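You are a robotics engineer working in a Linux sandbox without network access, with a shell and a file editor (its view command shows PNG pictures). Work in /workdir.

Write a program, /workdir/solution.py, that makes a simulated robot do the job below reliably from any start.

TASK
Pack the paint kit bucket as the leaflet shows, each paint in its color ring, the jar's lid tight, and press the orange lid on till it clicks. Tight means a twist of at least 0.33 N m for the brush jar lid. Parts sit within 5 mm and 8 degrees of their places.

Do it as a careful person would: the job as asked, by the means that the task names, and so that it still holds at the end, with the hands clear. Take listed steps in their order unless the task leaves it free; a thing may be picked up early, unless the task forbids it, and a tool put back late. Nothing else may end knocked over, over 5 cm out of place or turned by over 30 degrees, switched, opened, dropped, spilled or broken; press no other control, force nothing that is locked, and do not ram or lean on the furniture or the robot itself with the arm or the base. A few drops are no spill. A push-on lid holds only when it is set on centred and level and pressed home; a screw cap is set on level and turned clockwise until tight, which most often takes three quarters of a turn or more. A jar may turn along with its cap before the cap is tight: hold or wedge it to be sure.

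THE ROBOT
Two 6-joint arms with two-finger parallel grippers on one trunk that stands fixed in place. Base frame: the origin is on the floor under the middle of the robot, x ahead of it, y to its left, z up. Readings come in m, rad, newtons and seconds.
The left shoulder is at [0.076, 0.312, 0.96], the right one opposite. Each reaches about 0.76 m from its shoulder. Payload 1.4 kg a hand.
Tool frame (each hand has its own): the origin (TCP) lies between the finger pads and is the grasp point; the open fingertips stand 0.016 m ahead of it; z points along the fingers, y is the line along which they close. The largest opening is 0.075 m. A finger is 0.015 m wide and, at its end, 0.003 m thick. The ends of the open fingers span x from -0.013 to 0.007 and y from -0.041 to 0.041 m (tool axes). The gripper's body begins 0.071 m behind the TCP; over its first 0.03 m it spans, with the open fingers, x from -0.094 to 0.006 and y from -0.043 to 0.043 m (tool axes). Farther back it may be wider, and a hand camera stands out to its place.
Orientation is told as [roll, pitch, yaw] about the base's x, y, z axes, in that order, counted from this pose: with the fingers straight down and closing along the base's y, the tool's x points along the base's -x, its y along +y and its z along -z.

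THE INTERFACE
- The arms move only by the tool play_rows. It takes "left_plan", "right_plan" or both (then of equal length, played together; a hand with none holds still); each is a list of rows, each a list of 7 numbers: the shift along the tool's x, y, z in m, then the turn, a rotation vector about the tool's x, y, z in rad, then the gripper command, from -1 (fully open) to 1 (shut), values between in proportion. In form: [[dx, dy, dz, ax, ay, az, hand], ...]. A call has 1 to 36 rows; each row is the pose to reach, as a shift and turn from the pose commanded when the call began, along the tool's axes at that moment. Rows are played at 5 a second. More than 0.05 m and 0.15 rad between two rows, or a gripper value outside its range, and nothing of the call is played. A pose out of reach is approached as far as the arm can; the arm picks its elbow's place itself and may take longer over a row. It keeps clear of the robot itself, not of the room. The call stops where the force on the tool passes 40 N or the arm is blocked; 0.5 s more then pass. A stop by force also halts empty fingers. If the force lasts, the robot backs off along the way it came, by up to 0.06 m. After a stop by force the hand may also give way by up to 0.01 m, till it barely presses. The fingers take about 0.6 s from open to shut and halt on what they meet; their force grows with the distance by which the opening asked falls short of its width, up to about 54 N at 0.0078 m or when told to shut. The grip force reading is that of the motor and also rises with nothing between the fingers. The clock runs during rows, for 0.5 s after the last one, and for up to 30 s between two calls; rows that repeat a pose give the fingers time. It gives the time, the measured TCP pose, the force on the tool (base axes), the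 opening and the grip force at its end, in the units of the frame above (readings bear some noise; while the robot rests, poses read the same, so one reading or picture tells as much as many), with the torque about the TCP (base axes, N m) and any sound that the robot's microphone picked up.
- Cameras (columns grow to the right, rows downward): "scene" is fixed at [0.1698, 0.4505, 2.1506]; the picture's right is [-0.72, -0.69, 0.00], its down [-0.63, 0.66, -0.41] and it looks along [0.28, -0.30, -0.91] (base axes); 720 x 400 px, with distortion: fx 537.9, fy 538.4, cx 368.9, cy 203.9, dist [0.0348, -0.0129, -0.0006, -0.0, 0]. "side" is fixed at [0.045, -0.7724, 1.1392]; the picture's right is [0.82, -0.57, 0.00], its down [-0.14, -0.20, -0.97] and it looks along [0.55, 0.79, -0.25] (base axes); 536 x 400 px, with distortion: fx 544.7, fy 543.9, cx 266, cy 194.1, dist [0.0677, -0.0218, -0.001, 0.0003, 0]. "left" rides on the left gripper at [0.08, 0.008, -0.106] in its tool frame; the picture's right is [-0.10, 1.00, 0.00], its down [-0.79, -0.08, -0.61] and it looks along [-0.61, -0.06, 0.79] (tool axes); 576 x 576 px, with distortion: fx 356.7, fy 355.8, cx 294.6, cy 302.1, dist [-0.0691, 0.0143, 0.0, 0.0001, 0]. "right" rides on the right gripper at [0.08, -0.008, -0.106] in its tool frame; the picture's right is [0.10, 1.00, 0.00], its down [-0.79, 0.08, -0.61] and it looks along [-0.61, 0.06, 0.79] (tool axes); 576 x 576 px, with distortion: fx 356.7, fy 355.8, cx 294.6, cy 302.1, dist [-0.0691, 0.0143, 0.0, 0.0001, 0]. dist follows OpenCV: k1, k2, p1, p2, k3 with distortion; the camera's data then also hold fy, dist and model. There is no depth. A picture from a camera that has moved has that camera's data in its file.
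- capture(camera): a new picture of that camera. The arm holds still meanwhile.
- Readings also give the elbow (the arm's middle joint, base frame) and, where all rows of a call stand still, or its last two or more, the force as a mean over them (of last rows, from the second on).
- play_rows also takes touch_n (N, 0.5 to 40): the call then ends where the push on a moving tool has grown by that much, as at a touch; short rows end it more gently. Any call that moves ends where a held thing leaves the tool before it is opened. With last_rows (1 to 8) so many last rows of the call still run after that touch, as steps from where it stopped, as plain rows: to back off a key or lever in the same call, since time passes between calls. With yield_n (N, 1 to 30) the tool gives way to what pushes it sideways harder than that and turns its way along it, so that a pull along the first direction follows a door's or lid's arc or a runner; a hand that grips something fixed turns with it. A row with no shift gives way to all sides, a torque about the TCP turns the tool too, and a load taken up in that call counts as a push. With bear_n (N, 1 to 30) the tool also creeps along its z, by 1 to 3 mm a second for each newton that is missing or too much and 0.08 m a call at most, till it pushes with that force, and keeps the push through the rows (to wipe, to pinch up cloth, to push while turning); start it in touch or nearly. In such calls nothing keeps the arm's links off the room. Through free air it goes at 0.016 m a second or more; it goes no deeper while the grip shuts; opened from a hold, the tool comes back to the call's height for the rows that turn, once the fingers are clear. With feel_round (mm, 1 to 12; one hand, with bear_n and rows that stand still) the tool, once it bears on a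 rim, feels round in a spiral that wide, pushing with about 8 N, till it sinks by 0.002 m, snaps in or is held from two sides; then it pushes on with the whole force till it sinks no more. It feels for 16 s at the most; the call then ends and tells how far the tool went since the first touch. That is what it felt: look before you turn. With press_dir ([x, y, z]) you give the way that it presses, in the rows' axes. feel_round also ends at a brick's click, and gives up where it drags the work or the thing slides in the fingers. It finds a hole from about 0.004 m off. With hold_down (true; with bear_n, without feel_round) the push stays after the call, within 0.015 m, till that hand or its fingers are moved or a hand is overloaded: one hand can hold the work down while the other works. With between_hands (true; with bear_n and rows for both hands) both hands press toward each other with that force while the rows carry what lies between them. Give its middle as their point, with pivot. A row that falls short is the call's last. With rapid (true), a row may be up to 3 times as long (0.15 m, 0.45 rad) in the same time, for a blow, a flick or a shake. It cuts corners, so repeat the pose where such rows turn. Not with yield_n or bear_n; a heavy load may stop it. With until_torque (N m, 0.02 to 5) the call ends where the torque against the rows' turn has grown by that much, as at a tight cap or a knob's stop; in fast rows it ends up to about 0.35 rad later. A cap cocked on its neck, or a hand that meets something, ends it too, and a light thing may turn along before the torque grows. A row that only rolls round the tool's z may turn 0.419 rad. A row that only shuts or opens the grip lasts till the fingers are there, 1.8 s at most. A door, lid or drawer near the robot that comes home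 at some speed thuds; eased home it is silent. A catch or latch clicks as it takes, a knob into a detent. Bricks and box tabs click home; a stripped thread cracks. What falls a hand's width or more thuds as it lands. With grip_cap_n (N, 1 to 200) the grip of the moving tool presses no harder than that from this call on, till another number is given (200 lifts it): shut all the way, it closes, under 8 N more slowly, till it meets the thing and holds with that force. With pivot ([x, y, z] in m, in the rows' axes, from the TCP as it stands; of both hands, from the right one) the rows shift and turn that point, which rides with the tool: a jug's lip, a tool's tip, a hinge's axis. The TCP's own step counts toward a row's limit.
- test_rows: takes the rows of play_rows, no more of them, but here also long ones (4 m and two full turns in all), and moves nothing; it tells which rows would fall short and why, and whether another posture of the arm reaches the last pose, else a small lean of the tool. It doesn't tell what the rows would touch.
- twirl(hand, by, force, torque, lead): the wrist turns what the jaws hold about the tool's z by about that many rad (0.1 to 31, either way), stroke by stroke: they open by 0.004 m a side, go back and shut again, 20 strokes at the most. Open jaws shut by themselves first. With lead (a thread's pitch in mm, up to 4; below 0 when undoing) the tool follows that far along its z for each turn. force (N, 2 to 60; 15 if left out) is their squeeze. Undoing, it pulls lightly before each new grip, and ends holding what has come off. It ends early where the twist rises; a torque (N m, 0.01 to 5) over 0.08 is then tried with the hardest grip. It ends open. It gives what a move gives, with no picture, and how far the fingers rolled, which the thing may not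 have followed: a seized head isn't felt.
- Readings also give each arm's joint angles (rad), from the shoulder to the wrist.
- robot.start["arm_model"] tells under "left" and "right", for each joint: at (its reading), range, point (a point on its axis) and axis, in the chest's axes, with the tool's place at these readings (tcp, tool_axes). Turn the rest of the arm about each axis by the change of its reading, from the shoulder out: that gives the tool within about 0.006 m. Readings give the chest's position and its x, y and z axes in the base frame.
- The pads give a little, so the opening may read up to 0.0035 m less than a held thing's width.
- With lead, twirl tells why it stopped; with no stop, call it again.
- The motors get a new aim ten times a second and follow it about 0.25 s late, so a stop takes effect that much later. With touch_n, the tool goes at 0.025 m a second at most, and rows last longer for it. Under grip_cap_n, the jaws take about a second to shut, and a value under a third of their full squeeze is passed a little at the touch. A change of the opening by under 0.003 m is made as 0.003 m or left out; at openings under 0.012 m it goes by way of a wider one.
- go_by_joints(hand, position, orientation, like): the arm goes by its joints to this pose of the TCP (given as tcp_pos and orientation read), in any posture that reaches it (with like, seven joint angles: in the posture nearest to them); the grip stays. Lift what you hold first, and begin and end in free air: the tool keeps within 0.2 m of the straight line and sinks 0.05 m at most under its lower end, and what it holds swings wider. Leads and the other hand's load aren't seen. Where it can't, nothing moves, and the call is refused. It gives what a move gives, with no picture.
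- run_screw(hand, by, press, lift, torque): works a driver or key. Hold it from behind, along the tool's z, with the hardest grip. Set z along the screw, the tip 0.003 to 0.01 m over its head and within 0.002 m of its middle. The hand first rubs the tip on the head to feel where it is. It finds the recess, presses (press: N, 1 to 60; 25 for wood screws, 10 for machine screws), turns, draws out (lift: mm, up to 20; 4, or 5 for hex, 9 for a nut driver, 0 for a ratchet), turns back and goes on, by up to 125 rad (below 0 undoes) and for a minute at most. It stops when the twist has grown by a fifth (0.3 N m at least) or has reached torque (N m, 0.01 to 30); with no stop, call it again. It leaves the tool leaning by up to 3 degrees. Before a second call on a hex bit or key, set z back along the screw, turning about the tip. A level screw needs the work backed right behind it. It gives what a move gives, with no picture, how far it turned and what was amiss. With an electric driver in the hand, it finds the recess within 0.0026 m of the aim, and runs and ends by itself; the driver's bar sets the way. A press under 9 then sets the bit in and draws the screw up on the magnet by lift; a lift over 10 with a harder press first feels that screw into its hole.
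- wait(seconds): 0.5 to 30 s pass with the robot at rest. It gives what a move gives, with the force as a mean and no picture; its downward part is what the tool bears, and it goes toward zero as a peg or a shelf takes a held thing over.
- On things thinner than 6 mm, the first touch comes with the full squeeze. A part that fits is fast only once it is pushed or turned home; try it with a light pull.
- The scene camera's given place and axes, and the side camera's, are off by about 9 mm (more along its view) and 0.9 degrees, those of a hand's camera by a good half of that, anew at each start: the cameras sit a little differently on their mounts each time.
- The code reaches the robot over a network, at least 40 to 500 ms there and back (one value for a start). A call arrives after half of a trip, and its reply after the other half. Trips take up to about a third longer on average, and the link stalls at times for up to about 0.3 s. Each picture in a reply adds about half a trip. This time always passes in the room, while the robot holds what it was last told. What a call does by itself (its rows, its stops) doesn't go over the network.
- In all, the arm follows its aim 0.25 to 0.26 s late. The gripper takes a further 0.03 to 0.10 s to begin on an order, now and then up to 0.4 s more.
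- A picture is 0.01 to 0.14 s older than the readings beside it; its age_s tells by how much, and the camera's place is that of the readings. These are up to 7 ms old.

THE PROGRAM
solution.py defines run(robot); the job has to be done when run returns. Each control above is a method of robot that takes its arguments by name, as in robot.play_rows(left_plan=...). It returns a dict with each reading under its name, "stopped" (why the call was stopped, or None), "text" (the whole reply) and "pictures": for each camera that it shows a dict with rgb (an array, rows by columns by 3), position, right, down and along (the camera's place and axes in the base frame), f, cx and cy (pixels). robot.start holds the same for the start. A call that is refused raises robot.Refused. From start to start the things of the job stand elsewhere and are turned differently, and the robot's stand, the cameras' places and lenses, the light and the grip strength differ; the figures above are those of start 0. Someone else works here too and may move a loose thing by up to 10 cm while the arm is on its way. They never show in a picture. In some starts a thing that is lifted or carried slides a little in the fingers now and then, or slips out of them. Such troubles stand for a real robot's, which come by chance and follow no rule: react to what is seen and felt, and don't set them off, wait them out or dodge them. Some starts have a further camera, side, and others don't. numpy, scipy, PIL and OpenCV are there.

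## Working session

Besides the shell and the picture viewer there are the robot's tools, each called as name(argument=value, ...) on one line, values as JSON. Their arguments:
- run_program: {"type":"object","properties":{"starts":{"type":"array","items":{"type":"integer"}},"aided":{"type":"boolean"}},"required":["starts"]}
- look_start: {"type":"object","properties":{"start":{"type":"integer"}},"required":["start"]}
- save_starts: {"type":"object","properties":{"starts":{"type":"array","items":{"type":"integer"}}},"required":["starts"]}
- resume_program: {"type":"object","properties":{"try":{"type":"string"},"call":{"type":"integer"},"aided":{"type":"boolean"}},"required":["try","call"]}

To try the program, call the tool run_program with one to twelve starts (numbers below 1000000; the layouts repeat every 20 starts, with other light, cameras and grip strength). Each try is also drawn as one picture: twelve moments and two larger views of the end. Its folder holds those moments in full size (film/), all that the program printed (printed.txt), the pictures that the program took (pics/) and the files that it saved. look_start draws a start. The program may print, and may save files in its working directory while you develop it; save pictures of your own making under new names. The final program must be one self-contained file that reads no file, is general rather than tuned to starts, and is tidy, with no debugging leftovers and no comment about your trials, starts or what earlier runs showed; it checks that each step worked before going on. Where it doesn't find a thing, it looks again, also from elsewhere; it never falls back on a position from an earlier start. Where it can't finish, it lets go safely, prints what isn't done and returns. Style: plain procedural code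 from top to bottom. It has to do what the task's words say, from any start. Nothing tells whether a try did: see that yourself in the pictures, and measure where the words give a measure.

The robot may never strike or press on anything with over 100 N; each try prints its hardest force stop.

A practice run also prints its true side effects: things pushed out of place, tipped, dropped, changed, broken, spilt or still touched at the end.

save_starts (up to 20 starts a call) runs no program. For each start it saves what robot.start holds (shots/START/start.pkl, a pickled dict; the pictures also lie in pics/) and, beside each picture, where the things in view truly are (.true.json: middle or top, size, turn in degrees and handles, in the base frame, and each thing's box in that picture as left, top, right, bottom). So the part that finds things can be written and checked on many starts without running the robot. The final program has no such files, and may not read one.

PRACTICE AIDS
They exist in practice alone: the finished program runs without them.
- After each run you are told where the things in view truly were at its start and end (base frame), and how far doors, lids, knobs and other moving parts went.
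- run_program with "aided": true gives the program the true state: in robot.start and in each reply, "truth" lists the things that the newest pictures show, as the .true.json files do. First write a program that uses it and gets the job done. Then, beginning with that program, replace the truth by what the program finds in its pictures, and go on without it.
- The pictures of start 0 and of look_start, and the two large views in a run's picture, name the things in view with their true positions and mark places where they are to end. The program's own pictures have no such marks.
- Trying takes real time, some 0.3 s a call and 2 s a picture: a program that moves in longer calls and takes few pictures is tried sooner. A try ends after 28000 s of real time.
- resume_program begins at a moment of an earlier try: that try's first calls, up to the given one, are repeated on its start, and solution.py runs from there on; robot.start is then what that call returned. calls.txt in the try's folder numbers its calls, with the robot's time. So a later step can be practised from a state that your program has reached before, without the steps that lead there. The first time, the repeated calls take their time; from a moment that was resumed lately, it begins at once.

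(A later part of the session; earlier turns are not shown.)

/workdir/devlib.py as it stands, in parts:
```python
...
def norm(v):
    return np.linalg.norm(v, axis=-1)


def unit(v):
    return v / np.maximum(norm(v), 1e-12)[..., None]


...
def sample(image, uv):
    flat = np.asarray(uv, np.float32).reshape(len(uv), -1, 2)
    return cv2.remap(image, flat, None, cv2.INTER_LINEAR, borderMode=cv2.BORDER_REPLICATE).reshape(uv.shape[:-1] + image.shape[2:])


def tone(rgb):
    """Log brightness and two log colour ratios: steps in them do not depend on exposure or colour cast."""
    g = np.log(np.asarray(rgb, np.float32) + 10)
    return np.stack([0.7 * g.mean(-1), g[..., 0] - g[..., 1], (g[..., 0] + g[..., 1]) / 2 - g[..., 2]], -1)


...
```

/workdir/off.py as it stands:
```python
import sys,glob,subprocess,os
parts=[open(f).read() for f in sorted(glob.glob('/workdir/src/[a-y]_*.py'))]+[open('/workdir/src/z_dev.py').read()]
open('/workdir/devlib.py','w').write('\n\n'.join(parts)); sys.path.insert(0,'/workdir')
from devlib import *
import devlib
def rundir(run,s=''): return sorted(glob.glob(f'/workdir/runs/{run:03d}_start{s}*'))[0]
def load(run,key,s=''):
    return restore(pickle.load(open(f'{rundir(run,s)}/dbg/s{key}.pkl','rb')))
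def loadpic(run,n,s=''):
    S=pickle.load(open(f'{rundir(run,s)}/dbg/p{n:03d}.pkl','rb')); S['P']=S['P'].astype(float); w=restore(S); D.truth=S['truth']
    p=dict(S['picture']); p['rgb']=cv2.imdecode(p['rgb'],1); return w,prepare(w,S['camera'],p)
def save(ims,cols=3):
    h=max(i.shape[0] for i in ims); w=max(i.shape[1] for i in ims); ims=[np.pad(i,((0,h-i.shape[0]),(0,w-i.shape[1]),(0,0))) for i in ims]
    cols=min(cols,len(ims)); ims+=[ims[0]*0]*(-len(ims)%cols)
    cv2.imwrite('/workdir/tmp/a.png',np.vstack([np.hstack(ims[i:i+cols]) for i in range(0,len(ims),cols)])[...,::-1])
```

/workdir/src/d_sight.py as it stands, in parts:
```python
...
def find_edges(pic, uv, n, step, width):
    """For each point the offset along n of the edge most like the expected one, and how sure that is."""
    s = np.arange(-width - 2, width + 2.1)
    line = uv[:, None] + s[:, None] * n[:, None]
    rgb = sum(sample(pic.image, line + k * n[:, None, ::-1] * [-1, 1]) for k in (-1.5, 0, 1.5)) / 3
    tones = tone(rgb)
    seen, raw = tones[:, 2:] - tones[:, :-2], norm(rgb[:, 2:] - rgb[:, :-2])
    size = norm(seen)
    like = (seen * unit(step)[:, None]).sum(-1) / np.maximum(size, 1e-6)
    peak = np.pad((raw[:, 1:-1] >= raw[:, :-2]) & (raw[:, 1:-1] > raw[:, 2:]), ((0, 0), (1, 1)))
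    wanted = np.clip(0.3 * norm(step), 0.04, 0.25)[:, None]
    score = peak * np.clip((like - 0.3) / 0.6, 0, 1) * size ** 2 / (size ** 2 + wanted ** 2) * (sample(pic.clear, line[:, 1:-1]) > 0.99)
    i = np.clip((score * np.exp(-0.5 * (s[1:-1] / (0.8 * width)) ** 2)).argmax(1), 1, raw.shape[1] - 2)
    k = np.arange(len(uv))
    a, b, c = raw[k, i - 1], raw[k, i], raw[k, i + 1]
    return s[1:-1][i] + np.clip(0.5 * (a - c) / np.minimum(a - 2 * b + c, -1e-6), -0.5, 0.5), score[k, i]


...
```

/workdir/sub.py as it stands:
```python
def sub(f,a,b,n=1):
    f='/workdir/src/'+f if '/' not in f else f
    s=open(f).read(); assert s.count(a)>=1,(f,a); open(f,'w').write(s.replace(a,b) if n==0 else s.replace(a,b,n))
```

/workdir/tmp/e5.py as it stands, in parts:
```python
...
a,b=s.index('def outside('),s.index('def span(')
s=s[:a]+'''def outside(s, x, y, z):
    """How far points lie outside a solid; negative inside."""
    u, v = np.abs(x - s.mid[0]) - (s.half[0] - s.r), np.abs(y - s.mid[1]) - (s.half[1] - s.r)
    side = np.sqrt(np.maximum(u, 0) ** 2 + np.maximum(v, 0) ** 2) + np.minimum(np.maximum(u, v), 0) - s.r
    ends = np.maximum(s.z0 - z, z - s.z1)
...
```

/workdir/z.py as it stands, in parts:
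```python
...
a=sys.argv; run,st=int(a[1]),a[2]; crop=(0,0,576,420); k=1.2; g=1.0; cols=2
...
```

```bash
cd /workdir; cat src/i_lids.py src/j_job.py src/z_dev.py; cat bench.py
```

```text
# ---------------------------------------------------------------- the jar's lid

TIGHT = 0.55
MEETING = frame((0.44, -0.01, 0.235)) @ spin(Z, 45 * DEG) @ spin(-Y, 35 * DEG)


def swing(w, arm, T, axis, start, end, push=0.0, pace=0.6):
    """Takes the tool through the pose T, turned about the z axis of a frame from one angle to another."""
    poses = axis @ spin(Z, between(start, end, 1 + int(abs(end - start) / 0.15))) @ inv(axis) @ T
    return travel(w, arm, [arm.q, *reach(w, arm, poses, arm.q)[0]], pace, push=push)


def stroke_start(w):
    """The tool's pose on the jar's lid from which it has room for one stroke between the bucket's walls."""
    return pointing(apply(w.things["cap"].T, [0, 0, 0.0135]), yaw_of(w.things["bucket"].T) + 62 * DEG, -12 * DEG) @ frame(-PAD)


def screw_down(w):
    """Turns the lid down in short strokes, pressing so that the jar stays. Returns whether the fingers still hold it."""
    arm, cap, stroke = w.arms["right"], w.things["cap"], 26 * DEG
    plan = Record(arm=arm, tool=stroke_start(w), width=0.045, opening=0.051)
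    if not approach(w, "cap", plan) or not clasp(w, plan):
        return False
    for _ in range(11):
        tool, axis = stroke_start(w), frame(cap.T[:3, 3])
        swing(w, arm, tool, axis, 0, -stroke, push=13)
        ease(w, arm)
        set_fingers(w, arm, plan.opening)
        swing(w, arm, tool, axis, -stroke, -4 * DEG)
        loosen(w, w.things["bucket"].slot, 1.5 * MM * ON_MAT)
        look(w, arm.name)
        home_in(w, arm, stroke_start(w), PAD, 1.5 * MM)
        if not clasp(w, plan):
            return False
    put(w, "cap", "jar", w.things["jar"].T @ frame(0.064 * Z), ON_MAT * 0.3)
    return True


def twist_of(w, arm, axis):
    """The torque with which the hand turns clockwise about the z axis of a frame, as the motors tell it."""
    return np.array(w.reply[arm.name + "_torque"]) @ axis[:3, 2]


def twist_tight(w, arm, jar, free):
    """Turns the lid of the held jar, gripping anew as needed, till the torque is there. Returns whether it is."""
    for _ in range(10):
        start = arm.T
        for _ in range(14):
            swing(w, arm, arm.T, jar.T, 0, -3 * DEG, pace=0.3)
            if twist_of(w, arm, jar.T) - free > TIGHT:
                print(f"the jar's lid is tight: {twist_of(w, arm, jar.T) - free:.2f} N m")
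                return True
        ease(w, arm)
        set_fingers(w, arm, 0.056)
        swing(w, arm, start, jar.T, -35 * DEG, 0)
        set_fingers(w, arm, 0)
        if not still_held(arm):
            break
    return False


def tighten(w):
    """Lifts the jar by its lid to the other hand, which holds it for the last twist. Returns whether the lid is tight."""
    right, left, jar = w.arms["right"], w.arms["left"], w.things["jar"]
    put(w, "jar", "right", jar.T, IN_HAND)
    right.holds, grasp = "jar", inv(jar.T) @ right.T
    if not lifted(w, right, right.T, between(0, 0.15, 6)):
        return False
    turned = spin(Z, 15 * DEG + yaw_of(grasp @ DOWN))
    if not travel(w, right, reach(w, right, MEETING @ inv(turned) @ grasp, right.q)[0], 0.6):
        return False
    hold = turned @ pointing([0, 0, 0.024], -110 * DEG, 100 * DEG) @ frame(-PAD)
    left.grip = -1.0
    tight = False
    if go_over(w, left, jar.T @ hold @ frame(-0.08 * Z)) and shows(look(w, "left"), ["jar"]):
        hold = jar.T @ hold
        home_in(w, left, hold @ frame(-0.06 * Z), within=2 * MM)
        travel(w, left, reach(w, left, hold @ frame(np.outer([-0.03, 0], Z)), left.q)[0], 0.5)
        swing(w, right, right.T, jar.T, 0, -5 * DEG, pace=0.3)
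        free = twist_of(w, right, jar.T)
        set_fingers(w, left, 0)
        tight = abs(left.opening - 0.041) < 0.004 and twist_tight(w, right, jar, free)
        ease(w, right)
        set_fingers(w, left, 0.075)
        travel(w, left, reach(w, left, hold @ frame(np.outer([-0.03, -0.09], Z)), left.q)[0], 0.7)
        loosen(w, jar.slot, IN_HAND * MM)
    else:
        put(w, "cap", "right", w.things["cap"].T, IN_HAND)
        put(w, "jar", "caddy", seat_pose(w, SEATS["jar"]), IN_HAND)
        right.holds = "cap"
    park(w, left)
    return tight


def close_jar(w):
    for _ in range(4):
        carry(w, "cap", seat_for)
        tight = screw_down(w) and tighten(w)
        carry(w, "jar", seat_for)
        if tight:
            return
    raise RuntimeError("the jar's lid is not tight")


# ---------------------------------------------------------------- the bucket's lid

def draw_near(w):
    """Hooks two open fingers behind the lid's handle and draws it over the mat toward the robot."""
    lid = w.things["lid"]
    arm = w.arms["left" if lid.T[1, 3] > 0 else "right"]
    leans = np.arange(25, 65, 3) * DEG
    hooks = np.array([pointing([0.014 + 0.02 * np.tan(a), 0, 0.022], 0, a) @ frame([-7 * MM, 0, -14 * MM]) for a in leans])
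    fine = np.min([reach(w, arm, raised(lid.T @ hooks, dz))[1] for dz in (0, 0.05)], 0) > 0.08
    hook = hooks[fine.argmax()]
    make_way(w, arm)
    arm.grip = 1 - 0.06 / 0.0375
    start = lid.T
    if not go_over(w, arm, raised(lid.T @ hook, 0.05)) or not shows(observe(w, arm), ["lid"]):
        lid.doubted = True
    if lid.doubted or norm(lid.T[:3, 3] - start[:3, 3]) > 0.015:
        return
    home_in(w, arm, raised(lid.T @ hook, 0.035), within=2 * MM)
    lifted(w, arm, lid.T @ hook, [0.015, 0])
    home_in(w, arm, lid.T @ hook, within=1.5 * MM)
    goal = frame([0.485, np.sign(lid.T[1, 3]) * 0.28, 0])
    way = nudged(lid.T, between(np.zeros(6), gap(lid.T, goal @ frame(-0.008 * X)), 10))
    travel(w, arm, reach(w, arm, way @ hook, arm.q)[0], 0.3)
    lifted(w, arm, frame(0.006 * X) @ arm.T, [0, 0.025, 0.05])
    put(w, "lid", None, goal, 8 * ON_MAT * [1, 1, 1, 1, 1, 0.4])
    observe(w, arm)


def press_home(w, arm):
    """Sets the held lid on the bucket and presses harder and harder. Returns whether it clicked."""
    clicks = w.clicks
    if bring_in(w, arm, SEATS["lid"]):
        for push in (8, 14, 20, 25, 30, 35):
            if w.clicks == clicks:
                travel(w, arm, [arm.q], push=push)
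        ease(w, arm)
    return w.clicks > clicks


def close_bucket(w):
    for _ in range(7):
        settle_doubts(w)
        things = known(w, ["lid"])
        plan = plan_carry(w, "lid", holds_now(w, "lid", things), SEATS["lid"], things)
        if plan and (plan.arm.holds or take(w, "lid", plan)) and press_home(w, plan.arm):
            let_go(w, plan.arm, SEATS["lid"])
            return
        if not plan and w.things["lid"].parent is None:
            draw_near(w)
    raise RuntimeError("the bucket's lid did not click")
# ---------------------------------------------------------------- the job

def seat_mm(parent, position, entry, drop=0, hands=HANDS):
    return seat_on(parent, frame(np.multiply(position, MM)), entry * MM, drop * MM, hands)


SEATS = {"caddy": seat_mm("bucket", (0, 0, 4), 94, 8),
         "jar": seat_mm("caddy", (*HOLES["jar"][:2], 4), 24, 12),
         "cap": seat_mm("jar", (0, 0, 66), 10, hands=["right"]),
         **{name: seat_mm("caddy", (*HOLES[name][:2], 4), 24, 12) for name in ("varnish", *PAINTS)},
         "tray": seat_mm("bucket", (0, 0, 98.5), 37),
         "brush 1": seat_mm("tray", (46, 0, 3), 9), "brush 2": seat_mm("tray", (-46, 0, 3), 9),
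         "dauber 1": seat_mm("tray", (0, 66, 3), 9), "dauber 2": seat_mm("tray", (0, -66, 3), 9),
         "lid": seat_mm("bucket", (0, 0, 124), 11.5)}
WORK_PLACE = frame((0.455, -0.03, 0))


def end_pose(name):
    return end_pose(SEATS[name].parent) @ SEATS[name].local if name in SEATS else WORK_PLACE


def staged(w, name):
    """The other things as they will stand when this one's turn comes."""
    before = ["bucket", *list(SEATS)[:list(SEATS).index(name)]]
    return [posed(w, other, end_pose(other)) for other in before] + known(w, [*before, name])


def end_seat(name):
    return seat_on(None, end_pose(name), SEATS[name].entry, SEATS[name].drop, SEATS[name].hands)


def waiting_spot(w, name):
    return stopover(w, name, end_seat(name), known(w, [name]), staged(w, name))


def clear_for_bucket(w, name):
    """Sets a small thing aside if it is in the bucket's way, or could not be packed from where it is."""
    thing, then = w.things[name], staged(w, name)
    in_the_way = room(then[:1], apply(thing.T, thing.skin)).min() < 0.015
    if in_the_way or not plan_carry(w, name, holds_now(w, name, then), end_seat(name), then):
        carry(w, name, waiting_spot)


def seat_for(w, name):
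    return SEATS.get(name, seat_on(None, WORK_PLACE))


def pack(w, name):
    if name == "lid":
        close_bucket(w)
    elif name == "cap":
        close_jar(w)
    else:
        carry(w, name, seat_for)


def small_things(w):
    return sorted((name for name in SEATS if name not in LARGE), key=lambda n: (n in HOLES, -w.things[n].high[1]))


def withdraw(w):
    """Puts down what the hands still hold, on a free spot or else where they are, and takes them out of the way."""
    check_grips(w)
    for arm in w.arms.values():
        for spot in free_spots(w, arm.holds, known(w, family(w, arm.holds)), arm.name)[:3] if arm.holds else ():
            if arm.holds:
                set_down(w, arm, seat_on(None, spot))
        while arm.holds:
            height = arm.T[2, 3]
            lifted(w, arm, arm.T, [-0.012], 0.15)
            if arm.T[2, 3] > height - 5 * MM:
                let_go(w, arm, seat_on(None, np.eye(4)))
        park(w, arm)


def run(robot):
    w, todo = new_world(robot), ["bucket", *SEATS]
    try:
        survey(w)
        for name in small_things(w):
            clear_for_bucket(w, name)
        while todo:
            pack(w, todo[0])
            todo.pop(0)
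        print("the kit is packed and its lid has clicked")
    except (RuntimeError, ValueError, robot.Refused) as trouble:
        print(f"stopped, as {trouble}; not done: {', '.join(todo)}")
    withdraw(w)
import pickle, time, os, sys, traceback, copy
np.set_printoptions(precision=1, suppress=True, linewidth=200)
import ctypes
    for f in ("scipy_openblas_set_num_threads64_", "scipy_openblas_set_num_threads", "openblas_set_num_threads"):
        getattr(ctypes.CDLL(l), f, lambda n: 0)(1)
cv2.setNumThreads(1)
RESUME = None; STOP = 99; VERB = 1; AFTER = None
D = Record(calls=0, pics=0, truth=None, t0=time.time(), clock=0)
TRUE = {"caddy": "paint caddy", "varnish": "varnish bottle", "jar": "brush jar", "tray": "brush tray", "cap": "brush jar lid", "lid": "paint kit lid", "brush": "short foam brush", "dauber": "sponge dauber"}
class Spy:
    def __init__(s, r): s.r = r; s.start = r.start; s.Refused = r.Refused
    def __getattr__(s, k):
        def f(**a):
            D.calls += 1; r = getattr(s.r, k)(**a); D.clock = r.get("time_s", D.clock); D.last = r
            if r.get("truth") and k == "capture": D.truth = r["truth"]
            extra = [l for l in r["text"].split("\n") if any(x in l.lower() for x in ("sound", "heard", "reach", "stopped", "short"))]
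            if r["stopped"] or extra or VERB > 2: say("  !", k, {x: y for x, y in a.items() if "plan" not in x and x != "press_dir"}, (" | ".join(extra) or str(r["stopped"]))[:170])
            return r
        return f
def say(*a, loud=False):
    os.makedirs("dbg", exist_ok=True); print(f"[{D.calls}]", *a, file=open("dbg/log.txt", "a"))
    if loud: print(f"[{D.calls} {D.clock:.0f}s]", *a, flush=True)
def snapshot(w):
    return dict(x=w.x, P=w.P, level=w.level, arms=w.arms, cameras=w.cameras, calls=D.calls, pics=D.pics, extra={k: v for k, v in vars(w).items() if k not in ("robot", "x", "P", "level", "arms", "cameras", "things", "reply")},
                things={n: {k: v for k, v in vars(t).items() if k not in ("shape", "skin", "G", "low", "high")} for n, t in w.things.items()})
def restore(s, robot=None):
    w = Record(robot=robot, x=s["x"].copy(), P=s["P"].copy(), level=s["level"], arms=copy.deepcopy(s["arms"]), cameras=s["cameras"], things={}, reply=None, **{"clicks": 0, **s["extra"]})
    for n, shape in kit_shapes().items():
        skin = skin_of(shape); w.things[n] = Record(shape=shape, skin=skin, low=skin.min(0), high=skin.max(0), **{"doubted": False, **s["things"][n]})
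    for a in w.arms.values(): a.strain = getattr(a, "strain", np.zeros(6))
    refresh(w, w.x); D.calls, D.pics = s["calls"], s["pics"]
    return w
def overlay(w, pic, k=1.0):
    T = known(w); E = visible_edges(pic, pic.C, T, T); uv = project(pic, pic.C, E.P)
    im = cv2.resize(np.clip(pic.image * (0.7 + 0.3 * pic.clear[..., None]) * 1.2, 0, 255).astype("u1"), None, fx=k, fy=k, interpolation=cv2.INTER_CUBIC)
    if len(uv):
        off, sure = find_edges(pic, uv, E.n, E.step, 2)
        for u, o, s in zip(uv, off, sure): cv2.circle(im, tuple(int(round(v)) for v in (u + .5) * k - .5), 1, (0, 255, 0) if s > .3 and abs(o) < 1.2 else (255, 0, 255), -1)
    return im
def true_of(w, name):
    if not D.truth or name in ("mat", "bucket"): return None
    t = w.things[name]; c = apply(inv(node_of(w, "base", w.x)[0]) @ t.T, (t.low + t.high) / 2)
    L = [e for e in (D.truth["things"] if isinstance(D.truth, dict) else D.truth) if e["name"] == TRUE.get(name.split()[0], "travel paint")]
    if not L: return None
    e = min(L, key=lambda e: norm(e["centre"] - c)); return (c - e["centre"]) * 1e3, e
_take_picture, _look, _put, _travel, _home_in = take_picture, look, put, travel, home_in
def take_picture(w, camera):
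    p = w.robot.capture(camera=camera)["pictures"][camera]; D.pics += 1
    os.makedirs("dbg", exist_ok=True); s = snapshot(w); s["P"] = s["P"].astype("f4"); s["truth"] = D.truth; s["camera"] = camera
    s["picture"] = {**p, "rgb": cv2.imencode(".png", p["rgb"])[1]}
    pickle.dump(s, open(f"dbg/p{D.pics:03d}.pkl", "wb"))
    return prepare(w, camera, p)
def look(w, camera):
    pic = _look(w, camera); S = pic.support; arm = w.arms.get(camera)
    cv2.imwrite(f"dbg/p{D.pics:03d}.jpg", overlay(w, pic)[..., ::-1], [1, 85])
    o = f"  look {D.pics} {camera[0]} all {np.average([v[0] for v in S.values()], weights=[v[1] for v in S.values()]) if S else 0:.2f}"
    o += " low:" + ",".join(f"{n}{v[0]:.1f}/{v[1]}" for n, v in S.items() if v[0] < 0.4 and v[1] > 15 and n != "mat")
    n = getattr(D, "focus", None)
    if n:
        o += f" | {n} {S.get(n, (0, 0))[0]:.2f}/{S.get(n, (0, 0))[1]}"; a = true_of(w, n); par = getattr(D, "parent", None); b = true_of(w, par) if par and w.things[n].parent else None
        if a: o += f" err {a[0] - b[0]} rel" if b else f" err {a[0]}"; o += f" tilt {tilt_of(w.things[n].T) / DEG:.1f}/{a[1]['tilt']}"
    if VERB: say(o)
    return pic
def home_in(w, arm, T, *a, **k):
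    m0 = miss_of(arm, T, a[0] if a else np.zeros(3)); c = D.calls; m = _home_in(w, arm, T, *a, **k)
    if VERB > 1: say("  home", m0 * 1e3, "->", m * 1e3, D.calls - c)
    return m
_play = play
def play(w, arm, aims, **o):
    a0, q0, T0 = arm.aim.copy(), arm.q.copy(), arm.T; r = _play(w, arm, aims, **o); os.makedirs("dbg", exist_ok=True)
    pickle.dump(dict(call=D.calls, hand=arm.name, a0=a0, q0=q0, T0=T0, aims=np.array(aims), q=arm.q, aim=arm.aim, side=arm.side, T=arm.T, holds=arm.holds, o=o,
                     reply={k: v for k, v in w.reply.items() if k not in ("pictures", "truth")}), open("dbg/trace.pkl", "ab"))
    return r
_set_fingers = set_fingers
def set_fingers(w, arm, opening):
    _set_fingers(w, arm, opening)
    if opening == 0: say(f"  shut {arm.opening * 1e3:.1f}")
def wrap_fn(name, before=None, show=lambda r: r):
    f = globals()[name]
    def g(w, *a, **k):
        if before: before(w, *a, **k)
        r = f(w, *a, **k); say(name, "->", show(r)); return r
    globals()[name] = g
_lower = lower
def lower(w, arm, seat):
    m0 = short_of(w, arm, seat, 0)[:3]; f0 = w.reply[arm.name + "_ft_force"][2]; r = _lower(w, arm, seat)
    say("  lower", r, "from", -m0 * 1e3, "to", -short_of(w, arm, seat, 0)[:3] * 1e3, f"drop {seat.drop * 1e3:.0f} Fz {f0}->{w.reply[arm.name + '_ft_force'][2]}"); return r
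def _b_take(w, name, plan):
    D.focus = name; g = plan.tool
    say(f"take {name} at {w.things[name].T[:3, 3] * 1e3} {plan.arm.name} merit {plan.merit:.1f} lean {np.arccos(min(1, -g[2, 2])) / DEG:.0f} bearing {yaw_of(plan.tool @ DOWN) / DEG:.0f}")
def _b_set(w, arm, seat, *a):
    D.parent = seat.parent; say(f"set {arm.holds} w {arm.opening * 1e3:.1f} on {seat.parent} {seat_pose(w, seat)[:3, 3] * 1e3}")
wrap_fn("take", _b_take); wrap_fn("set_down", _b_set); wrap_fn("hunt", lambda w, n: say("hunt", n)); wrap_fn("locate")
for _n in ("screw_down", "twist_tight", "tighten", "draw_near"): wrap_fn(_n)
wrap_fn("press_home")
_check_grips = check_grips
def check_grips(w):
    for a in w.arms.values():
        if a.holds and not still_held(a): say(f"NOTE LOST {a.holds} at {w.things[a.holds].T[:3, 3] * 1e3}")
    _check_grips(w)
def steps(w):
    return [(clear_for_bucket, name) for name in small_things(w)] + [(pack, name) for name in ("bucket", *SEATS)]
def run(robot):
    spy = Spy(robot)
    if RESUME:
        w = restore(pickle.load(open(f"/workdir/runs/{RESUME[0]}/dbg/s{RESUME[1]}.pkl", "rb")), spy); first = RESUME[-1]
    else:
        w = new_world(spy); survey(w); first = 0
        say("survey", " ".join(f"{t.name}{t.T[:2, 3] * 1e3}" for t in known(w)), f"cpu {time.time() - D.t0:.0f}")
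    os.makedirs("dbg", exist_ok=True)
    try:
        for i, (action, name) in enumerate(steps(w)):
            if i < first: continue
            pickle.dump(snapshot(w), open(f"dbg/s{i}.pkl", "wb")); D.focus = None
            if i >= STOP: say("STOP", i); break
            say(f"== STEP {i} {action.__name__[:4]} {name} real {time.time() - D.t0:.0f}"); action(w, name)
        if AFTER: AFTER(w)
    except Exception:
        say(traceback.format_exc()[-700:]); print(traceback.format_exc()[-120:]); pickle.dump(snapshot(w), open("dbg/send.pkl", "wb"))
    if STOP == 99: withdraw(w)
    say("END real", round(time.time() - D.t0), loud=True)
# bench.py [variant.py ...] [only=jar,cap] [v]: replays the looks of held things, error of foot vs seat against the truth
import sys,re,glob,os,pickle
from off import *
import devlib as L
from multiprocessing import Pool
RUNS=[r for a in sys.argv if a.startswith('runs=') for r in a[5:].split(',')] or ['036']
for a in sys.argv[1:]:
    if a.endswith('.py'): exec(open(a).read(),L.__dict__)
    elif a.startswith('x:'): exec(a[2:],L.__dict__)
only=[x for a in sys.argv if a.startswith('only=') for x in a[5:].split(',')]
def episodes():
    E=[]
    for d in [d for r in RUNS for d in sorted(glob.glob(f'/workdir/runs/{r}_*'))]:
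        cur=None
        for l in open(d+'/dbg/log.txt'):
            m=re.search(r'\] set (.*) w [\d.]+ on (\w+)',l)
            if m and m.group(2) in ('caddy','jar','tray') and not (E and E[-1][:2]==(d,m.group(1)) and not took): cur=(d,m.group(1),[]); E.append(cur); took=False
            elif 'take ->' in l: took=True
            elif 'set_down ->' in l or 'lower True' in l: cur=None
            elif cur and re.search(r'look (\d+) ',l) and len(cur[2])<8: cur[2].append(int(re.search(r'look (\d+) ',l).group(1)))
    return [e for e in E if e[2] and (not only or kind(e[1]) in only)]
def kind(n): return 'paint' if n in PAINTS else n.split()[0]
def error(w,name):
    seat=SEATS[name]; a,b=true_of(w,name),true_of(w,seat.parent)
    if not a or not b: return np.full(3,np.nan)
    par=w.things[seat.parent]; e=a[0]-b[0]
    if seat.parent!='jar':
        yt=b[1]['yaw']*DEG+np.pi/2; d=wrap(yaw_of(par.T)-yt,np.pi); r=par.T[:3,:3]@seat.local[:3,3]
        e=e-np.cross(Z*d,r)*1e3
    return e
def one(e):
    d,name,ns=e; out=[]
    for i,n in enumerate(ns):
        S=pickle.load(open(f'{d}/dbg/p{n:03d}.pkl','rb')); S['P']=S['P'].astype(float); D.truth=S['truth']; p=dict(S['picture']); p['rgb']=cv2.imdecode(p['rgb'],1)
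        if i==0: w=restore(S); w.random=np.random.default_rng(1)
        else:
            for h,arm in w.arms.items():
                o=S['arms'][h]; keep,sh=np.exp(-(norm(o.q-arm.q)+0.08*(norm(o.q-arm.q)>0))/0.6),arm.slots[2]
                w.x[sh]*=keep; w.P[sh,:]*=keep; w.P[:,sh]*=keep; loosen(w,sh,SHAKE*np.sqrt(1-keep**2)); arm.q,arm.way,arm.opening=o.q,o.way,o.opening
            refresh(w,w.x)
        L.take_picture=lambda w,c:L.prepare(w,c,p); pic=L._look(w,S['camera'])
        out.append((n,error(w,name),pic.support.get(name,(0,0))[0],pic.support.get(SEATS[name].parent,(0,0))[0]))
        if 'draw' in sys.argv: cv2.imwrite(f'/workdir/tmp/bn_{d.split("start")[1]}_{n}.png',overlay(w,pic,1.5)[...,::-1])
    return out
if __name__=='__main__':
    E=episodes(); R=Pool(2).map(one,E,1); K={}
    for e,r in zip(E,R):
        r=r[1:] or r; err=np.array([x[1] for x in r]); K.setdefault(kind(e[1]),[]).append((np.nanmean(norm(err[:,:2])**2),*np.nanmean(err,0),np.mean([x[2] for x in r]),np.mean([x[3] for x in r])))
        if 'v' in sys.argv: print(e[0].split('_')[1],e[1],r[0][0],' '.join(f'({x[1][0]:.1f} {x[1][1]:.1f} {x[1][2]:.1f})' for x in (r[0],r[len(r)//2],r[-1])),f'{r[-1][2]:.2f} {r[-1][3]:.2f}')
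    print(' | '.join(f'{k}[{len(v)}] rms {np.sqrt(np.nanmean(np.array(v)[:,0])):.2f} max {np.sqrt(np.nanmax(np.array(v)[:,0])):.1f} m{np.nanmean(v,0)[1:4]} s{np.mean(v,0)[4]:.2f}/{np.mean(v,0)[5]:.2f}' for k,v in K.items()).replace(' | ','\n'))
```

```bash
cd /workdir; cat off.py z.py m.py sub.py sm lg; ./sm 36 9; time python bench.py v only=jar,cap
```

```text
import sys,glob,subprocess,os
parts=[open(f).read() for f in sorted(glob.glob('/workdir/src/[a-y]_*.py'))]+[open('/workdir/src/z_dev.py').read()]
open('/workdir/devlib.py','w').write('\n\n'.join(parts)); sys.path.insert(0,'/workdir')
from devlib import *
import devlib
def rundir(run,s=''): return sorted(glob.glob(f'/workdir/runs/{run:03d}_start{s}*'))[0]
def load(run,key,s=''):
    return restore(pickle.load(open(f'{rundir(run,s)}/dbg/s{key}.pkl','rb')))
def loadpic(run,n,s=''):
    S=pickle.load(open(f'{rundir(run,s)}/dbg/p{n:03d}.pkl','rb')); S['P']=S['P'].astype(float); w=restore(S); D.truth=S['truth']
    p=dict(S['picture']); p['rgb']=cv2.imdecode(p['rgb'],1); return w,prepare(w,S['camera'],p)
def save(ims,cols=3):
    h=max(i.shape[0] for i in ims); w=max(i.shape[1] for i in ims); ims=[np.pad(i,((0,h-i.shape[0]),(0,w-i.shape[1]),(0,0))) for i in ims]
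    cols=min(cols,len(ims)); ims+=[ims[0]*0]*(-len(ims)%cols)
    cv2.imwrite('/workdir/tmp/a.png',np.vstack([np.hstack(ims[i:i+cols]) for i in range(0,len(ims),cols)])[...,::-1])
# z.py run start n1 n2.. [crop=] [k=] [g=gain] [pre] [raw]: refit and draw at high zoom
from off import *
import sys
a=sys.argv; run,st=int(a[1]),a[2]; crop=(0,0,576,420); k=1.2; g=1.0; cols=2
for s in a:
    if s.startswith('crop='): crop=[int(v) for v in s[5:].split(',')]
    if s.startswith('k='): k=float(s[2:])
    if s.startswith('g='): g=float(s[2:])
    if s.startswith('c='): cols=int(s[2:])
ims=[]
for n in [int(s) for s in a[3:] if s.isdigit()]:
    w,pic=loadpic(run,n,st)
    if 'pre' not in a: S=fit(w,pic); print(n,{x:f'{v[0]:.2f}/{v[1]}' for x,v in S.items()}.__repr__().replace("'",'').replace('np.str_',''))
    T=known(w); E=visible_edges(pic,pic.C,T,T); uv=project(pic,pic.C,E.P); off,sure=find_edges(pic,uv,E.n,E.step,2)
    im=cv2.resize((255*np.clip(pic.image/255,0,1)**(1/g)).astype('u1'),None,fx=k,fy=k,interpolation=cv2.INTER_CUBIC)
    if 'raw' not in a:
        for u,o,s in zip(uv,off,sure): cv2.circle(im,tuple(int(round(v)) for v in (u+.5)*k-.5),1,(0,255,0) if s>.3 and abs(o)<1.2 else (255,0,255),-1)
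    im=im[int(crop[1]*k):int(crop[3]*k),int(crop[0]*k):int(crop[2]*k)].copy(); cv2.putText(im,str(n),(4,16),0,.5,(255,255,0),1); ims.append(im)
save(ims,cols)
import sys,glob,cv2,numpy as np
# usage: m.py run n1 n2 ... [crop=x0,y0,x1,y1] [k=scale] [raw]
run=glob.glob(f'/workdir/runs/{int(sys.argv[1]):03d}_*'+''.join(a[2:] for a in sys.argv if a.startswith('s=')))[0]; crop=None;k=None;ims=[];cols=3
for a in sys.argv[2:]:
    if a.startswith('crop='): crop=[int(v) for v in a[5:].split(',')]
    if a.startswith('k='): k=float(a[2:])
    if a.startswith('c='): cols=int(a[2:])
for a in sys.argv[2:]:
    if a.isdigit():
        if 'raw' in sys.argv:
            import pickle; sys.path.insert(0,'/workdir'); im=cv2.imdecode(pickle.load(open(f'{run}/dbg/p{int(a):03d}.pkl','rb'))['picture']['rgb'],1)[...,::-1].copy()
        else: im=cv2.imread(f'{run}/dbg/p{int(a):03d}.jpg')
        if crop: im=im[crop[1]:crop[3],crop[0]:crop[2]]
        elif im.shape[0]==576: im=im[:500]
        im=cv2.resize(im,None,fx=k or .8,fy=k or .8,interpolation=cv2.INTER_AREA if (k or .8)<1 else cv2.INTER_CUBIC); cv2.putText(im,a,(4,16),0,.5,(0,255,255),1); ims.append(im)
h=max(i.shape[0] for i in ims); w=max(i.shape[1] for i in ims); ims=[np.pad(i,((0,h-i.shape[0]),(0,w-i.shape[1]),(0,0))) for i in ims]
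cols=min(cols,len(ims)); ims+=[ims[0]*0]*(-len(ims)%cols)
cv2.imwrite('/workdir/tmp/a.png',np.vstack([np.hstack(ims[i:i+cols]) for i in range(0,len(ims),cols)]))
def sub(f,a,b,n=1):
    f='/workdir/src/'+f if '/' not in f else f
    s=open(f).read(); assert s.count(a)>=1,(f,a); open(f,'w').write(s.replace(a,b) if n==0 else s.replace(a,b,n))
#!/bin/bash
# sm run [start]: compact summary of a log
for d in /workdir/runs/$(printf %03d $1)_start${2:-*}; do echo "#### $d"; python3 - $d/dbg/log.txt <<'P'
import sys,re
o=''
for l in open(sys.argv[1]):
    m=re.match(r'\[(\d+)\] +(.*)',l)
    if not m: continue
    c,t=m.groups()
    if t.startswith('== STEP'):
        p=t.split()
        if o.endswith('] '): o=o[:o.rfind('\n')]
        o+=f"\n{p[2]} {' '.join(p[4:-2])} [{c}] "
    elif t.startswith('take') and ' at ' in t: p=t.split(); o+=f"{p[-7][0].upper()}{p[-3]}/{p[-1]} "
    elif t=='take -> False': o+=f'TAKE-FAIL[{c}] '
    elif t=='set_down -> False': o+=f'SET-FAIL[{c}] '
    elif t.startswith('lower'): o+='x' if 'False' in t else 'v '
    elif t.startswith('set ') and 'None' in t: o+='->('+' '.join(x.split('.')[0] for x in re.findall(r'-?[\d.]+',t[t.index('['):])[:2])+') '
    elif t.startswith('hunt') and '->' not in t: o+=t+' '
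    elif t.startswith('feel'): o+='f'
    elif t.startswith(('screw_down','lift_jar','tighten','draw_near')): o+=t.replace(' -> ',':').replace(':True','').replace(':None','')+' '
    elif t.startswith('!'): o+='{'+t[2:90]+'} ' if 'feel_round' not in t else ''
    elif t.startswith(('END','NOTE')): o+=t+' '
    elif t.startswith(('Trace','~')) : o+='ERR '
print(o); L=open(sys.argv[1]).read().split('\n'); print(*[l for l in L if 'Error' in l][-1:])
P
done
#!/bin/bash
# lg run [start] -> log
cat /workdir/runs/$(printf %03d $1)_start$2*/dbg/log.txt | sed 's/ low: |/ |/; s/ low:$//; s/  */ /g; s/\[ /[/g'
#### /workdir/runs/036_start9

0 brush 1 [11] R8/91 ->(452 -426) v 
1 brush 2 [39] R21/91 {play_rows {} stopped in row 1 (right hand): the force on the tool passed its limit at 40} TAKE-FAIL[60] R21/92 ->(412 -248) v 
2 cap [89] R30/61 ->(586 -415) v 
3 dauber 1 [109] R20/130 ->(408 133) v 
4 dauber 2 [134] R8/3 TAKE-FAIL[136] hunt dauber 2 R10/-88 ->(413 -382) v 
13 bucket [161] L30/1 ->(455 -30) v 
14 caddy [185] R30/90 v 
15 jar [212] L30/-2 xxxxxxxxxxSET-FAIL[353] xxxxxxxxxxSET-FAIL[454] xxxxxxSET-FAIL[521] hunt bucket xxxxxxxxxxSET-FAIL[658] xxxxxxxxxxSET-FAIL[763] xxxxxxxxxxSET-FAIL[873] xxxxxxxxxxSET-FAIL[974] xxxxxxxxxxSET-FAIL[1089] xxxxxxxxxxSET-FAIL[1171] xxxxxxxxxxSET-FAIL[1267] ERR ->(469 134) v END real 2854 
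RuntimeError: the jar could not be brought to its place
start10 jar 51 (-1.0 -4.3 -0.4) (-0.9 -4.9 -0.4) (-1.9 -5.5 -0.4) 0.43 0.53
start10 cap 61 (0.6 0.3 1.1) (0.2 0.5 0.7) (0.1 1.5 0.7) 0.58 0.00
start10 jar 82 (0.3 0.1 0.2) (-0.2 0.0 -0.0) (2.0 0.2 -0.0) 0.00 0.55
start5 jar 57 (-1.7 -3.0 -0.3) (-1.8 -5.1 -1.1) (-1.9 -4.8 -1.2) 0.30 0.58
start5 cap 291 (1.2 1.1 1.1) (0.7 0.8 -0.0) (1.6 2.0 -0.8) 0.64 0.40
start5 jar 367 (0.6 1.1 0.0) (0.6 1.4 -0.5) (1.0 1.1 -0.8) 0.00 0.43
start6 jar 55 (-0.1 -0.5 0.8) (0.4 -2.4 0.2) (0.7 -2.1 -0.2) 0.41 0.57
start6 cap 70 (1.8 0.5 1.0) (-2.2 -10.8 2.2) (0.2 -10.5 2.4) 0.71 0.00
start6 jar 102 (1.1 1.3 -0.7) (1.1 1.0 -0.9) (2.6 3.1 -1.4) 0.00 0.66
start7 jar 54 (-0.5 -3.4 -0.2) (-0.3 -3.3 -0.0) (-0.9 -4.2 -0.1) 0.43 0.55
start7 cap 69 (1.7 1.7 -2.1) (2.4 1.8 -1.9) (2.4 1.8 -1.9) 0.65 0.00
start8 jar 51 (-0.5 -2.5 0.3) (-0.2 -3.8 -0.1) (-1.4 -5.1 -0.8) 0.41 0.52
start8 cap 71 (1.1 0.4 -0.0) (1.7 0.9 -0.7) (1.9 1.3 -0.2) 0.58 0.00
start8 jar 90 (1.0 1.0 -0.2) (0.4 0.4 -0.5) (0.8 0.7 0.3) 0.00 0.67
start9 jar 58 (-0.6 -3.0 0.6) (-1.1 -4.3 -0.4) (-1.7 -5.6 -1.0) 0.31 0.57
jar[10] rms 3.34 max 5.0 m[-0.2 -1.9 -0.3] s0.22/0.60
cap[5] rms 4.64 max 9.6 m[ 0.9 -0.8  0.2] s0.59/0.11
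real	0m21.653s
user	0m39.286s
sys	0m0.255s
```

```bash
cd /workdir; python z.py 36 9 58 60 crop=100,60,480,440 k=1.5 g=1.6; cp tmp/a.png tmp/b.png; python z.py 36 9 58 60 crop=100,60,480,440 k=1.5 g=1.6 raw >/dev/null; python -c "
import cv2,numpy as np
cv2.imwrite('tmp/a.png',np.vstack([cv2.imread('tmp/b.png'),cv2.imread('tmp/a.png')]))"
```

```text
58 {(bucket): 0.76/103, (caddy): 0.56/225, (jar): 0.20/85}
60 {(bucket): 0.77/93, (caddy): 0.62/231, (jar): 0.32/88}
```

View /workdir/tmp/a.png

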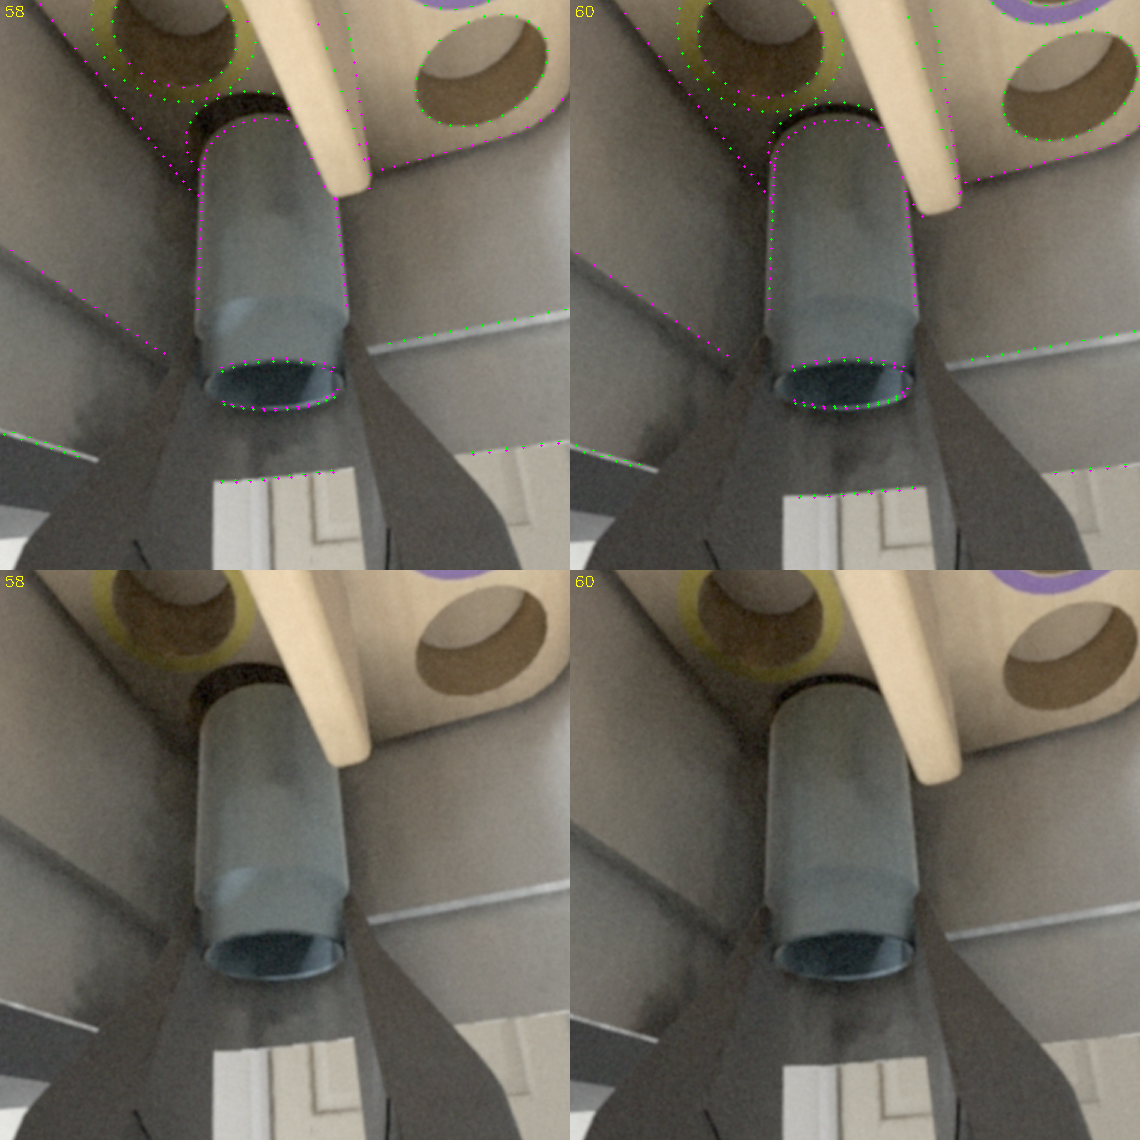

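```bash
cd /workdir; mkdir -p var; cat > var/v1.py <<'E'
FLIP = 0.7
def find_edges(pic, uv, n, step, width):
    s = np.arange(-width - 2, width + 2.1)
    line = uv[:, None] + s[:, None] * n[:, None]
    rgb = sum(sample(pic.image, line + k * n[:, None, ::-1] * [-1, 1]) for k in (-1.5, 0, 1.5)) / 3
    tones = tone(rgb)
    seen, raw = tones[:, 2:] - tones[:, :-2], norm(rgb[:, 2:] - rgb[:, :-2])
    size = norm(seen)
    like, flipped = (np.clip(((unit(seen) * unit(step * sign)[:, None]).sum(-1) - 0.3) / 0.6, 0, 1) for sign in (1, [-1, 1, 1]))
    peak = np.pad((raw[:, 1:-1] >= raw[:, :-2]) & (raw[:, 1:-1] > raw[:, 2:]), ((0, 0), (1, 1)))
    wanted = np.clip(0.3 * norm(step), 0.04, 0.25)[:, None]
    score = peak * np.maximum(like, FLIP * flipped) * size ** 2 / (size ** 2 + wanted ** 2) * (sample(pic.clear, line[:, 1:-1]) > 0.99)
    i = np.clip((score * np.exp(-0.5 * (s[1:-1] / (0.8 * width)) ** 2)).argmax(1), 1, raw.shape[1] - 2)
    k = np.arange(len(uv))
    a, b, c = raw[k, i - 1], raw[k, i], raw[k, i + 1]
    return s[1:-1][i] + np.clip(0.5 * (a - c) / np.minimum(a - 2 * b + c, -1e-6), -0.5, 0.5), score[k, i]
E
nproc; python bench.py; echo; python bench.py var/v1.py v only=jar,cap; python bench.py var/v1.py
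```

```text
2
jar[10] rms 3.34 max 5.0 m[-0.2 -1.9 -0.3] s0.22/0.60
cap[5] rms 4.64 max 9.6 m[ 0.9 -0.8  0.2] s0.59/0.11
varnish[4] rms 2.27 max 4.1 m[ 1.1 -1.3 -0.2] s0.59/0.48
paint[24] rms 1.77 max 4.5 m[ 0.4 -0.2 -0.1] s0.36/0.51
brush[6] rms 50.65 max 124.0 m[19.4 -7.4 -7.1] s0.75/0.57
dauber[3] rms 125.88 max 218.0 m[ 65.8 -32.  -13.9] s0.07/0.43

start10 jar 51 (-0.4 -1.0 0.7) (0.4 -0.2 1.2) (-0.3 0.0 1.5) 0.62 0.59
start10 cap 61 (0.5 0.2 1.2) (-0.0 0.2 1.1) (-0.3 1.2 1.4) 0.58 0.00
start10 jar 82 (0.3 0.1 0.2) (-0.3 -0.0 0.0) (1.1 -0.0 0.7) 0.00 0.58
start5 jar 57 (-1.0 0.2 0.9) (-0.5 0.1 0.8) (-0.3 1.4 1.1) 0.53 0.62
start5 cap 291 (1.0 2.2 2.3) (0.5 1.6 1.7) (1.3 2.6 0.7) 0.61 0.35
start5 jar 367 (0.5 0.8 0.3) (0.5 0.8 0.0) (0.8 0.4 -0.1) 0.00 0.45
start6 jar 55 (0.0 1.1 1.6) (0.8 0.9 1.7) (1.0 0.9 1.1) 0.70 0.58
start6 cap 70 (1.0 0.0 1.7) (-3.2 -11.1 3.0) (-1.4 -10.7 3.7) 0.64 0.00
start6 jar 102 (-0.1 0.2 0.9) (-0.3 -0.7 1.2) (-0.1 -0.1 1.5) 0.00 0.67
start7 jar 54 (-0.0 -1.3 0.6) (0.6 0.6 1.4) (0.2 0.6 1.6) 0.68 0.61
start7 cap 69 (-0.0 0.2 0.4) (0.4 -0.0 0.8) (0.4 -0.0 0.8) 0.90 0.00
start8 jar 51 (0.1 -0.1 1.3) (0.9 0.2 1.5) (-0.1 -0.8 0.8) 0.70 0.58
start8 cap 71 (1.1 0.2 0.3) (1.6 0.5 -0.1) (1.7 1.0 0.4) 0.54 0.00
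start8 jar 90 (1.0 1.0 -0.2) (0.4 0.3 -0.1) (0.6 0.4 0.9) 0.00 0.70
start9 jar 58 (0.2 -0.2 1.6) (0.7 1.5 2.1) (0.4 1.0 1.6) 0.58 0.62
jar[10] rms 0.86 max 1.3 m[0.2 0.3 0.9] s0.45/0.62
cap[5] rms 4.64 max 10.0 m[ 0.2 -1.1  1.4] s0.61/0.18
jar[10] rms 0.86 max 1.3 m[0.2 0.3 0.9] s0.45/0.62
cap[5] rms 4.64 max 10.0 m[ 0.2 -1.1  1.4] s0.61/0.18
varnish[4] rms 2.51 max 4.5 m[ 1.1 -1.6 -0.3] s0.67/0.53
paint[24] rms 1.60 max 4.3 m[0.3 0.  0.3] s0.46/0.55
brush[6] rms 50.66 max 124.1 m[19.5 -7.5 -7.1] s0.78/0.77
dauber[3] rms 125.88 max 218.0 m[ 65.8 -32.  -13.8] s0.09/0.52
```

```bash
cd /workdir; python - <<'E'
from sub import sub
sub('d_sight.py','''    like = (seen * unit(step)[:, None]).sum(-1) / np.maximum(size, 1e-6)
''','''    like, shaded = (np.clip(((unit(seen) * unit(step * sign)[:, None]).sum(-1) - 0.3) / 0.6, 0, 1) for sign in (1, [-1, 1, 1]))
''')
sub('d_sight.py','''peak * np.clip((like - 0.3) / 0.6, 0, 1) * size''','''peak * np.maximum(like, 0.7 * shaded) * size''')
sub('d_sight.py','''and how sure that is."""
    s = np.arange(-width - 2''','''and how sure that is.

    Shade can make the brighter side the darker one, so such an edge counts too, though less.
    """
    s = np.arange(-width - 2''')
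E
sed -i "s/    return \[e for e in E if e\[2\] and/    return [e for e in E if e[2] and not (e[0].endswith('036_start10') and e[1] in ('brush 2','dauber 1')) and/" bench.py
python bench.py v only=varnish,paint,cap draw
```

```text
start10 cap 61 (0.5 0.2 1.2) (-0.0 0.2 1.1) (-0.3 1.2 1.4) 0.58 0.00
start10 varnish 94 (1.2 -1.1 0.1) (1.3 -1.2 0.0) (1.0 -1.7 0.0) 0.50 0.43
start10 yellow 102 (-1.3 -0.9 -0.0) (-0.7 -1.0 0.2) (-1.2 -0.3 -0.3) 0.37 0.66
start10 orange 111 (0.6 0.0 0.6) (0.1 -0.5 0.2) (0.1 -0.5 0.2) 0.56 0.46
start10 red 117 (0.6 -0.0 -0.8) (1.7 -0.1 -0.4) (1.3 -0.1 -1.0) 0.42 0.62
start10 purple 125 (0.9 -1.4 -0.3) (1.4 -0.6 -0.2) (1.4 -0.6 -0.1) 0.52 0.62
start10 blue 134 (0.8 1.4 2.9) (-0.4 1.3 2.8) (-0.4 1.3 2.8) 0.00 0.00
start10 green 142 (1.1 0.0 0.6) (0.7 1.0 0.1) (0.3 0.9 -0.0) 0.43 0.57
start5 cap 291 (1.0 2.2 2.3) (0.5 1.6 1.7) (1.3 2.6 0.7) 0.61 0.35
start5 varnish 375 (1.5 -0.7 0.7) (0.0 -1.1 0.6) (-0.6 -0.7 1.2) 0.66 0.52
start5 yellow 386 (-0.2 -0.6 0.8) (-0.5 0.2 -0.2) (-0.5 0.2 -0.2) 0.39 0.63
start5 orange 392 (-0.4 -1.4 0.0) (-0.7 -1.7 0.8) (-0.7 -1.1 0.2) 0.00 0.00
start5 red 399 (-0.6 -1.3 -0.9) (-1.3 -0.6 -0.2) (-1.3 -0.6 -0.2) 0.25 0.61
start5 purple 407 (0.6 -0.3 0.9) (0.5 -0.5 0.7) (0.1 -0.1 0.1) 0.58 0.61
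start5 blue 414 (-0.4 2.0 2.9) (0.2 2.2 2.2) (-0.0 1.2 1.7) 0.00 0.00
start5 green 423 (0.9 0.7 -0.9) (1.0 1.5 -0.2) (1.1 1.4 -0.3) 0.52 0.56
start6 cap 70 (1.0 0.0 1.7) (-3.2 -11.1 3.0) (-1.4 -10.7 3.7) 0.64 0.00
start6 varnish 110 (2.1 -3.0 -1.9) (3.0 -3.5 -2.1) (2.7 -4.4 -2.6) 0.91 0.46
start6 yellow 125 (0.1 -0.5 -0.4) (-0.1 0.2 -0.8) (0.3 0.3 -0.6) 0.58 0.52
start6 orange 133 (-0.2 -0.8 0.6) (0.4 -0.9 0.1) (-0.4 0.1 0.0) 0.35 0.50
start6 red 140 (0.5 -0.7 -0.7) (0.5 -1.2 -0.3) (0.9 -0.9 -0.1) 0.57 0.68
start6 purple 156 (1.4 -0.3 0.8) (1.3 -0.5 0.3) (1.1 -0.0 0.7) 0.42 0.71
start6 blue 165 (-0.6 3.1 3.7) (-0.9 3.8 4.6) (-2.1 4.8 5.0) 0.00 0.00
start6 green 176 (1.3 0.3 0.6) (1.0 0.9 0.2) (0.6 0.2 0.4) 0.39 0.57
start7 cap 69 (-0.0 0.2 0.4) (0.4 -0.0 0.8) (0.4 -0.0 0.8) 0.90 0.00
start8 cap 71 (1.1 0.2 0.3) (1.6 0.5 -0.1) (1.7 1.0 0.4) 0.54 0.00
start8 varnish 98 (1.4 -1.2 -0.8) (0.8 -0.6 0.0) (-0.0 -0.8 0.3) 0.50 0.55
start8 yellow 106 (0.1 -0.7 -0.4) (0.4 -0.3 0.4) (-0.1 -0.5 0.2) 0.45 0.65
start8 orange 114 (0.4 -0.9 0.3) (-0.1 -1.1 0.0) (-0.6 -1.3 -0.2) 0.49 0.59
start8 red 121 (0.6 -0.8 -1.1) (0.6 -1.4 -1.1) (0.4 -1.0 -1.8) 0.54 0.56
start8 purple 128 (1.4 -1.2 -0.3) (1.1 -0.7 -0.2) (1.2 -1.0 0.5) 0.62 0.61
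start8 blue 136 (0.5 2.7 2.4) (0.6 2.1 3.1) (0.6 2.1 3.1) 0.00 0.00
start8 green 142 (-0.2 -0.6 -2.2) (0.2 -1.1 -3.0) (-2.2 -3.1 -9.4) 0.31 0.57
cap[5] rms 4.64 max 10.0 m[ 0.2 -1.1  1.4] s0.61/0.18
varnish[4] rms 2.51 max 4.5 m[ 1.1 -1.6 -0.3] s0.67/0.53
paint[24] rms 1.60 max 4.3 m[0.3 0.  0.3] s0.46/0.55
```

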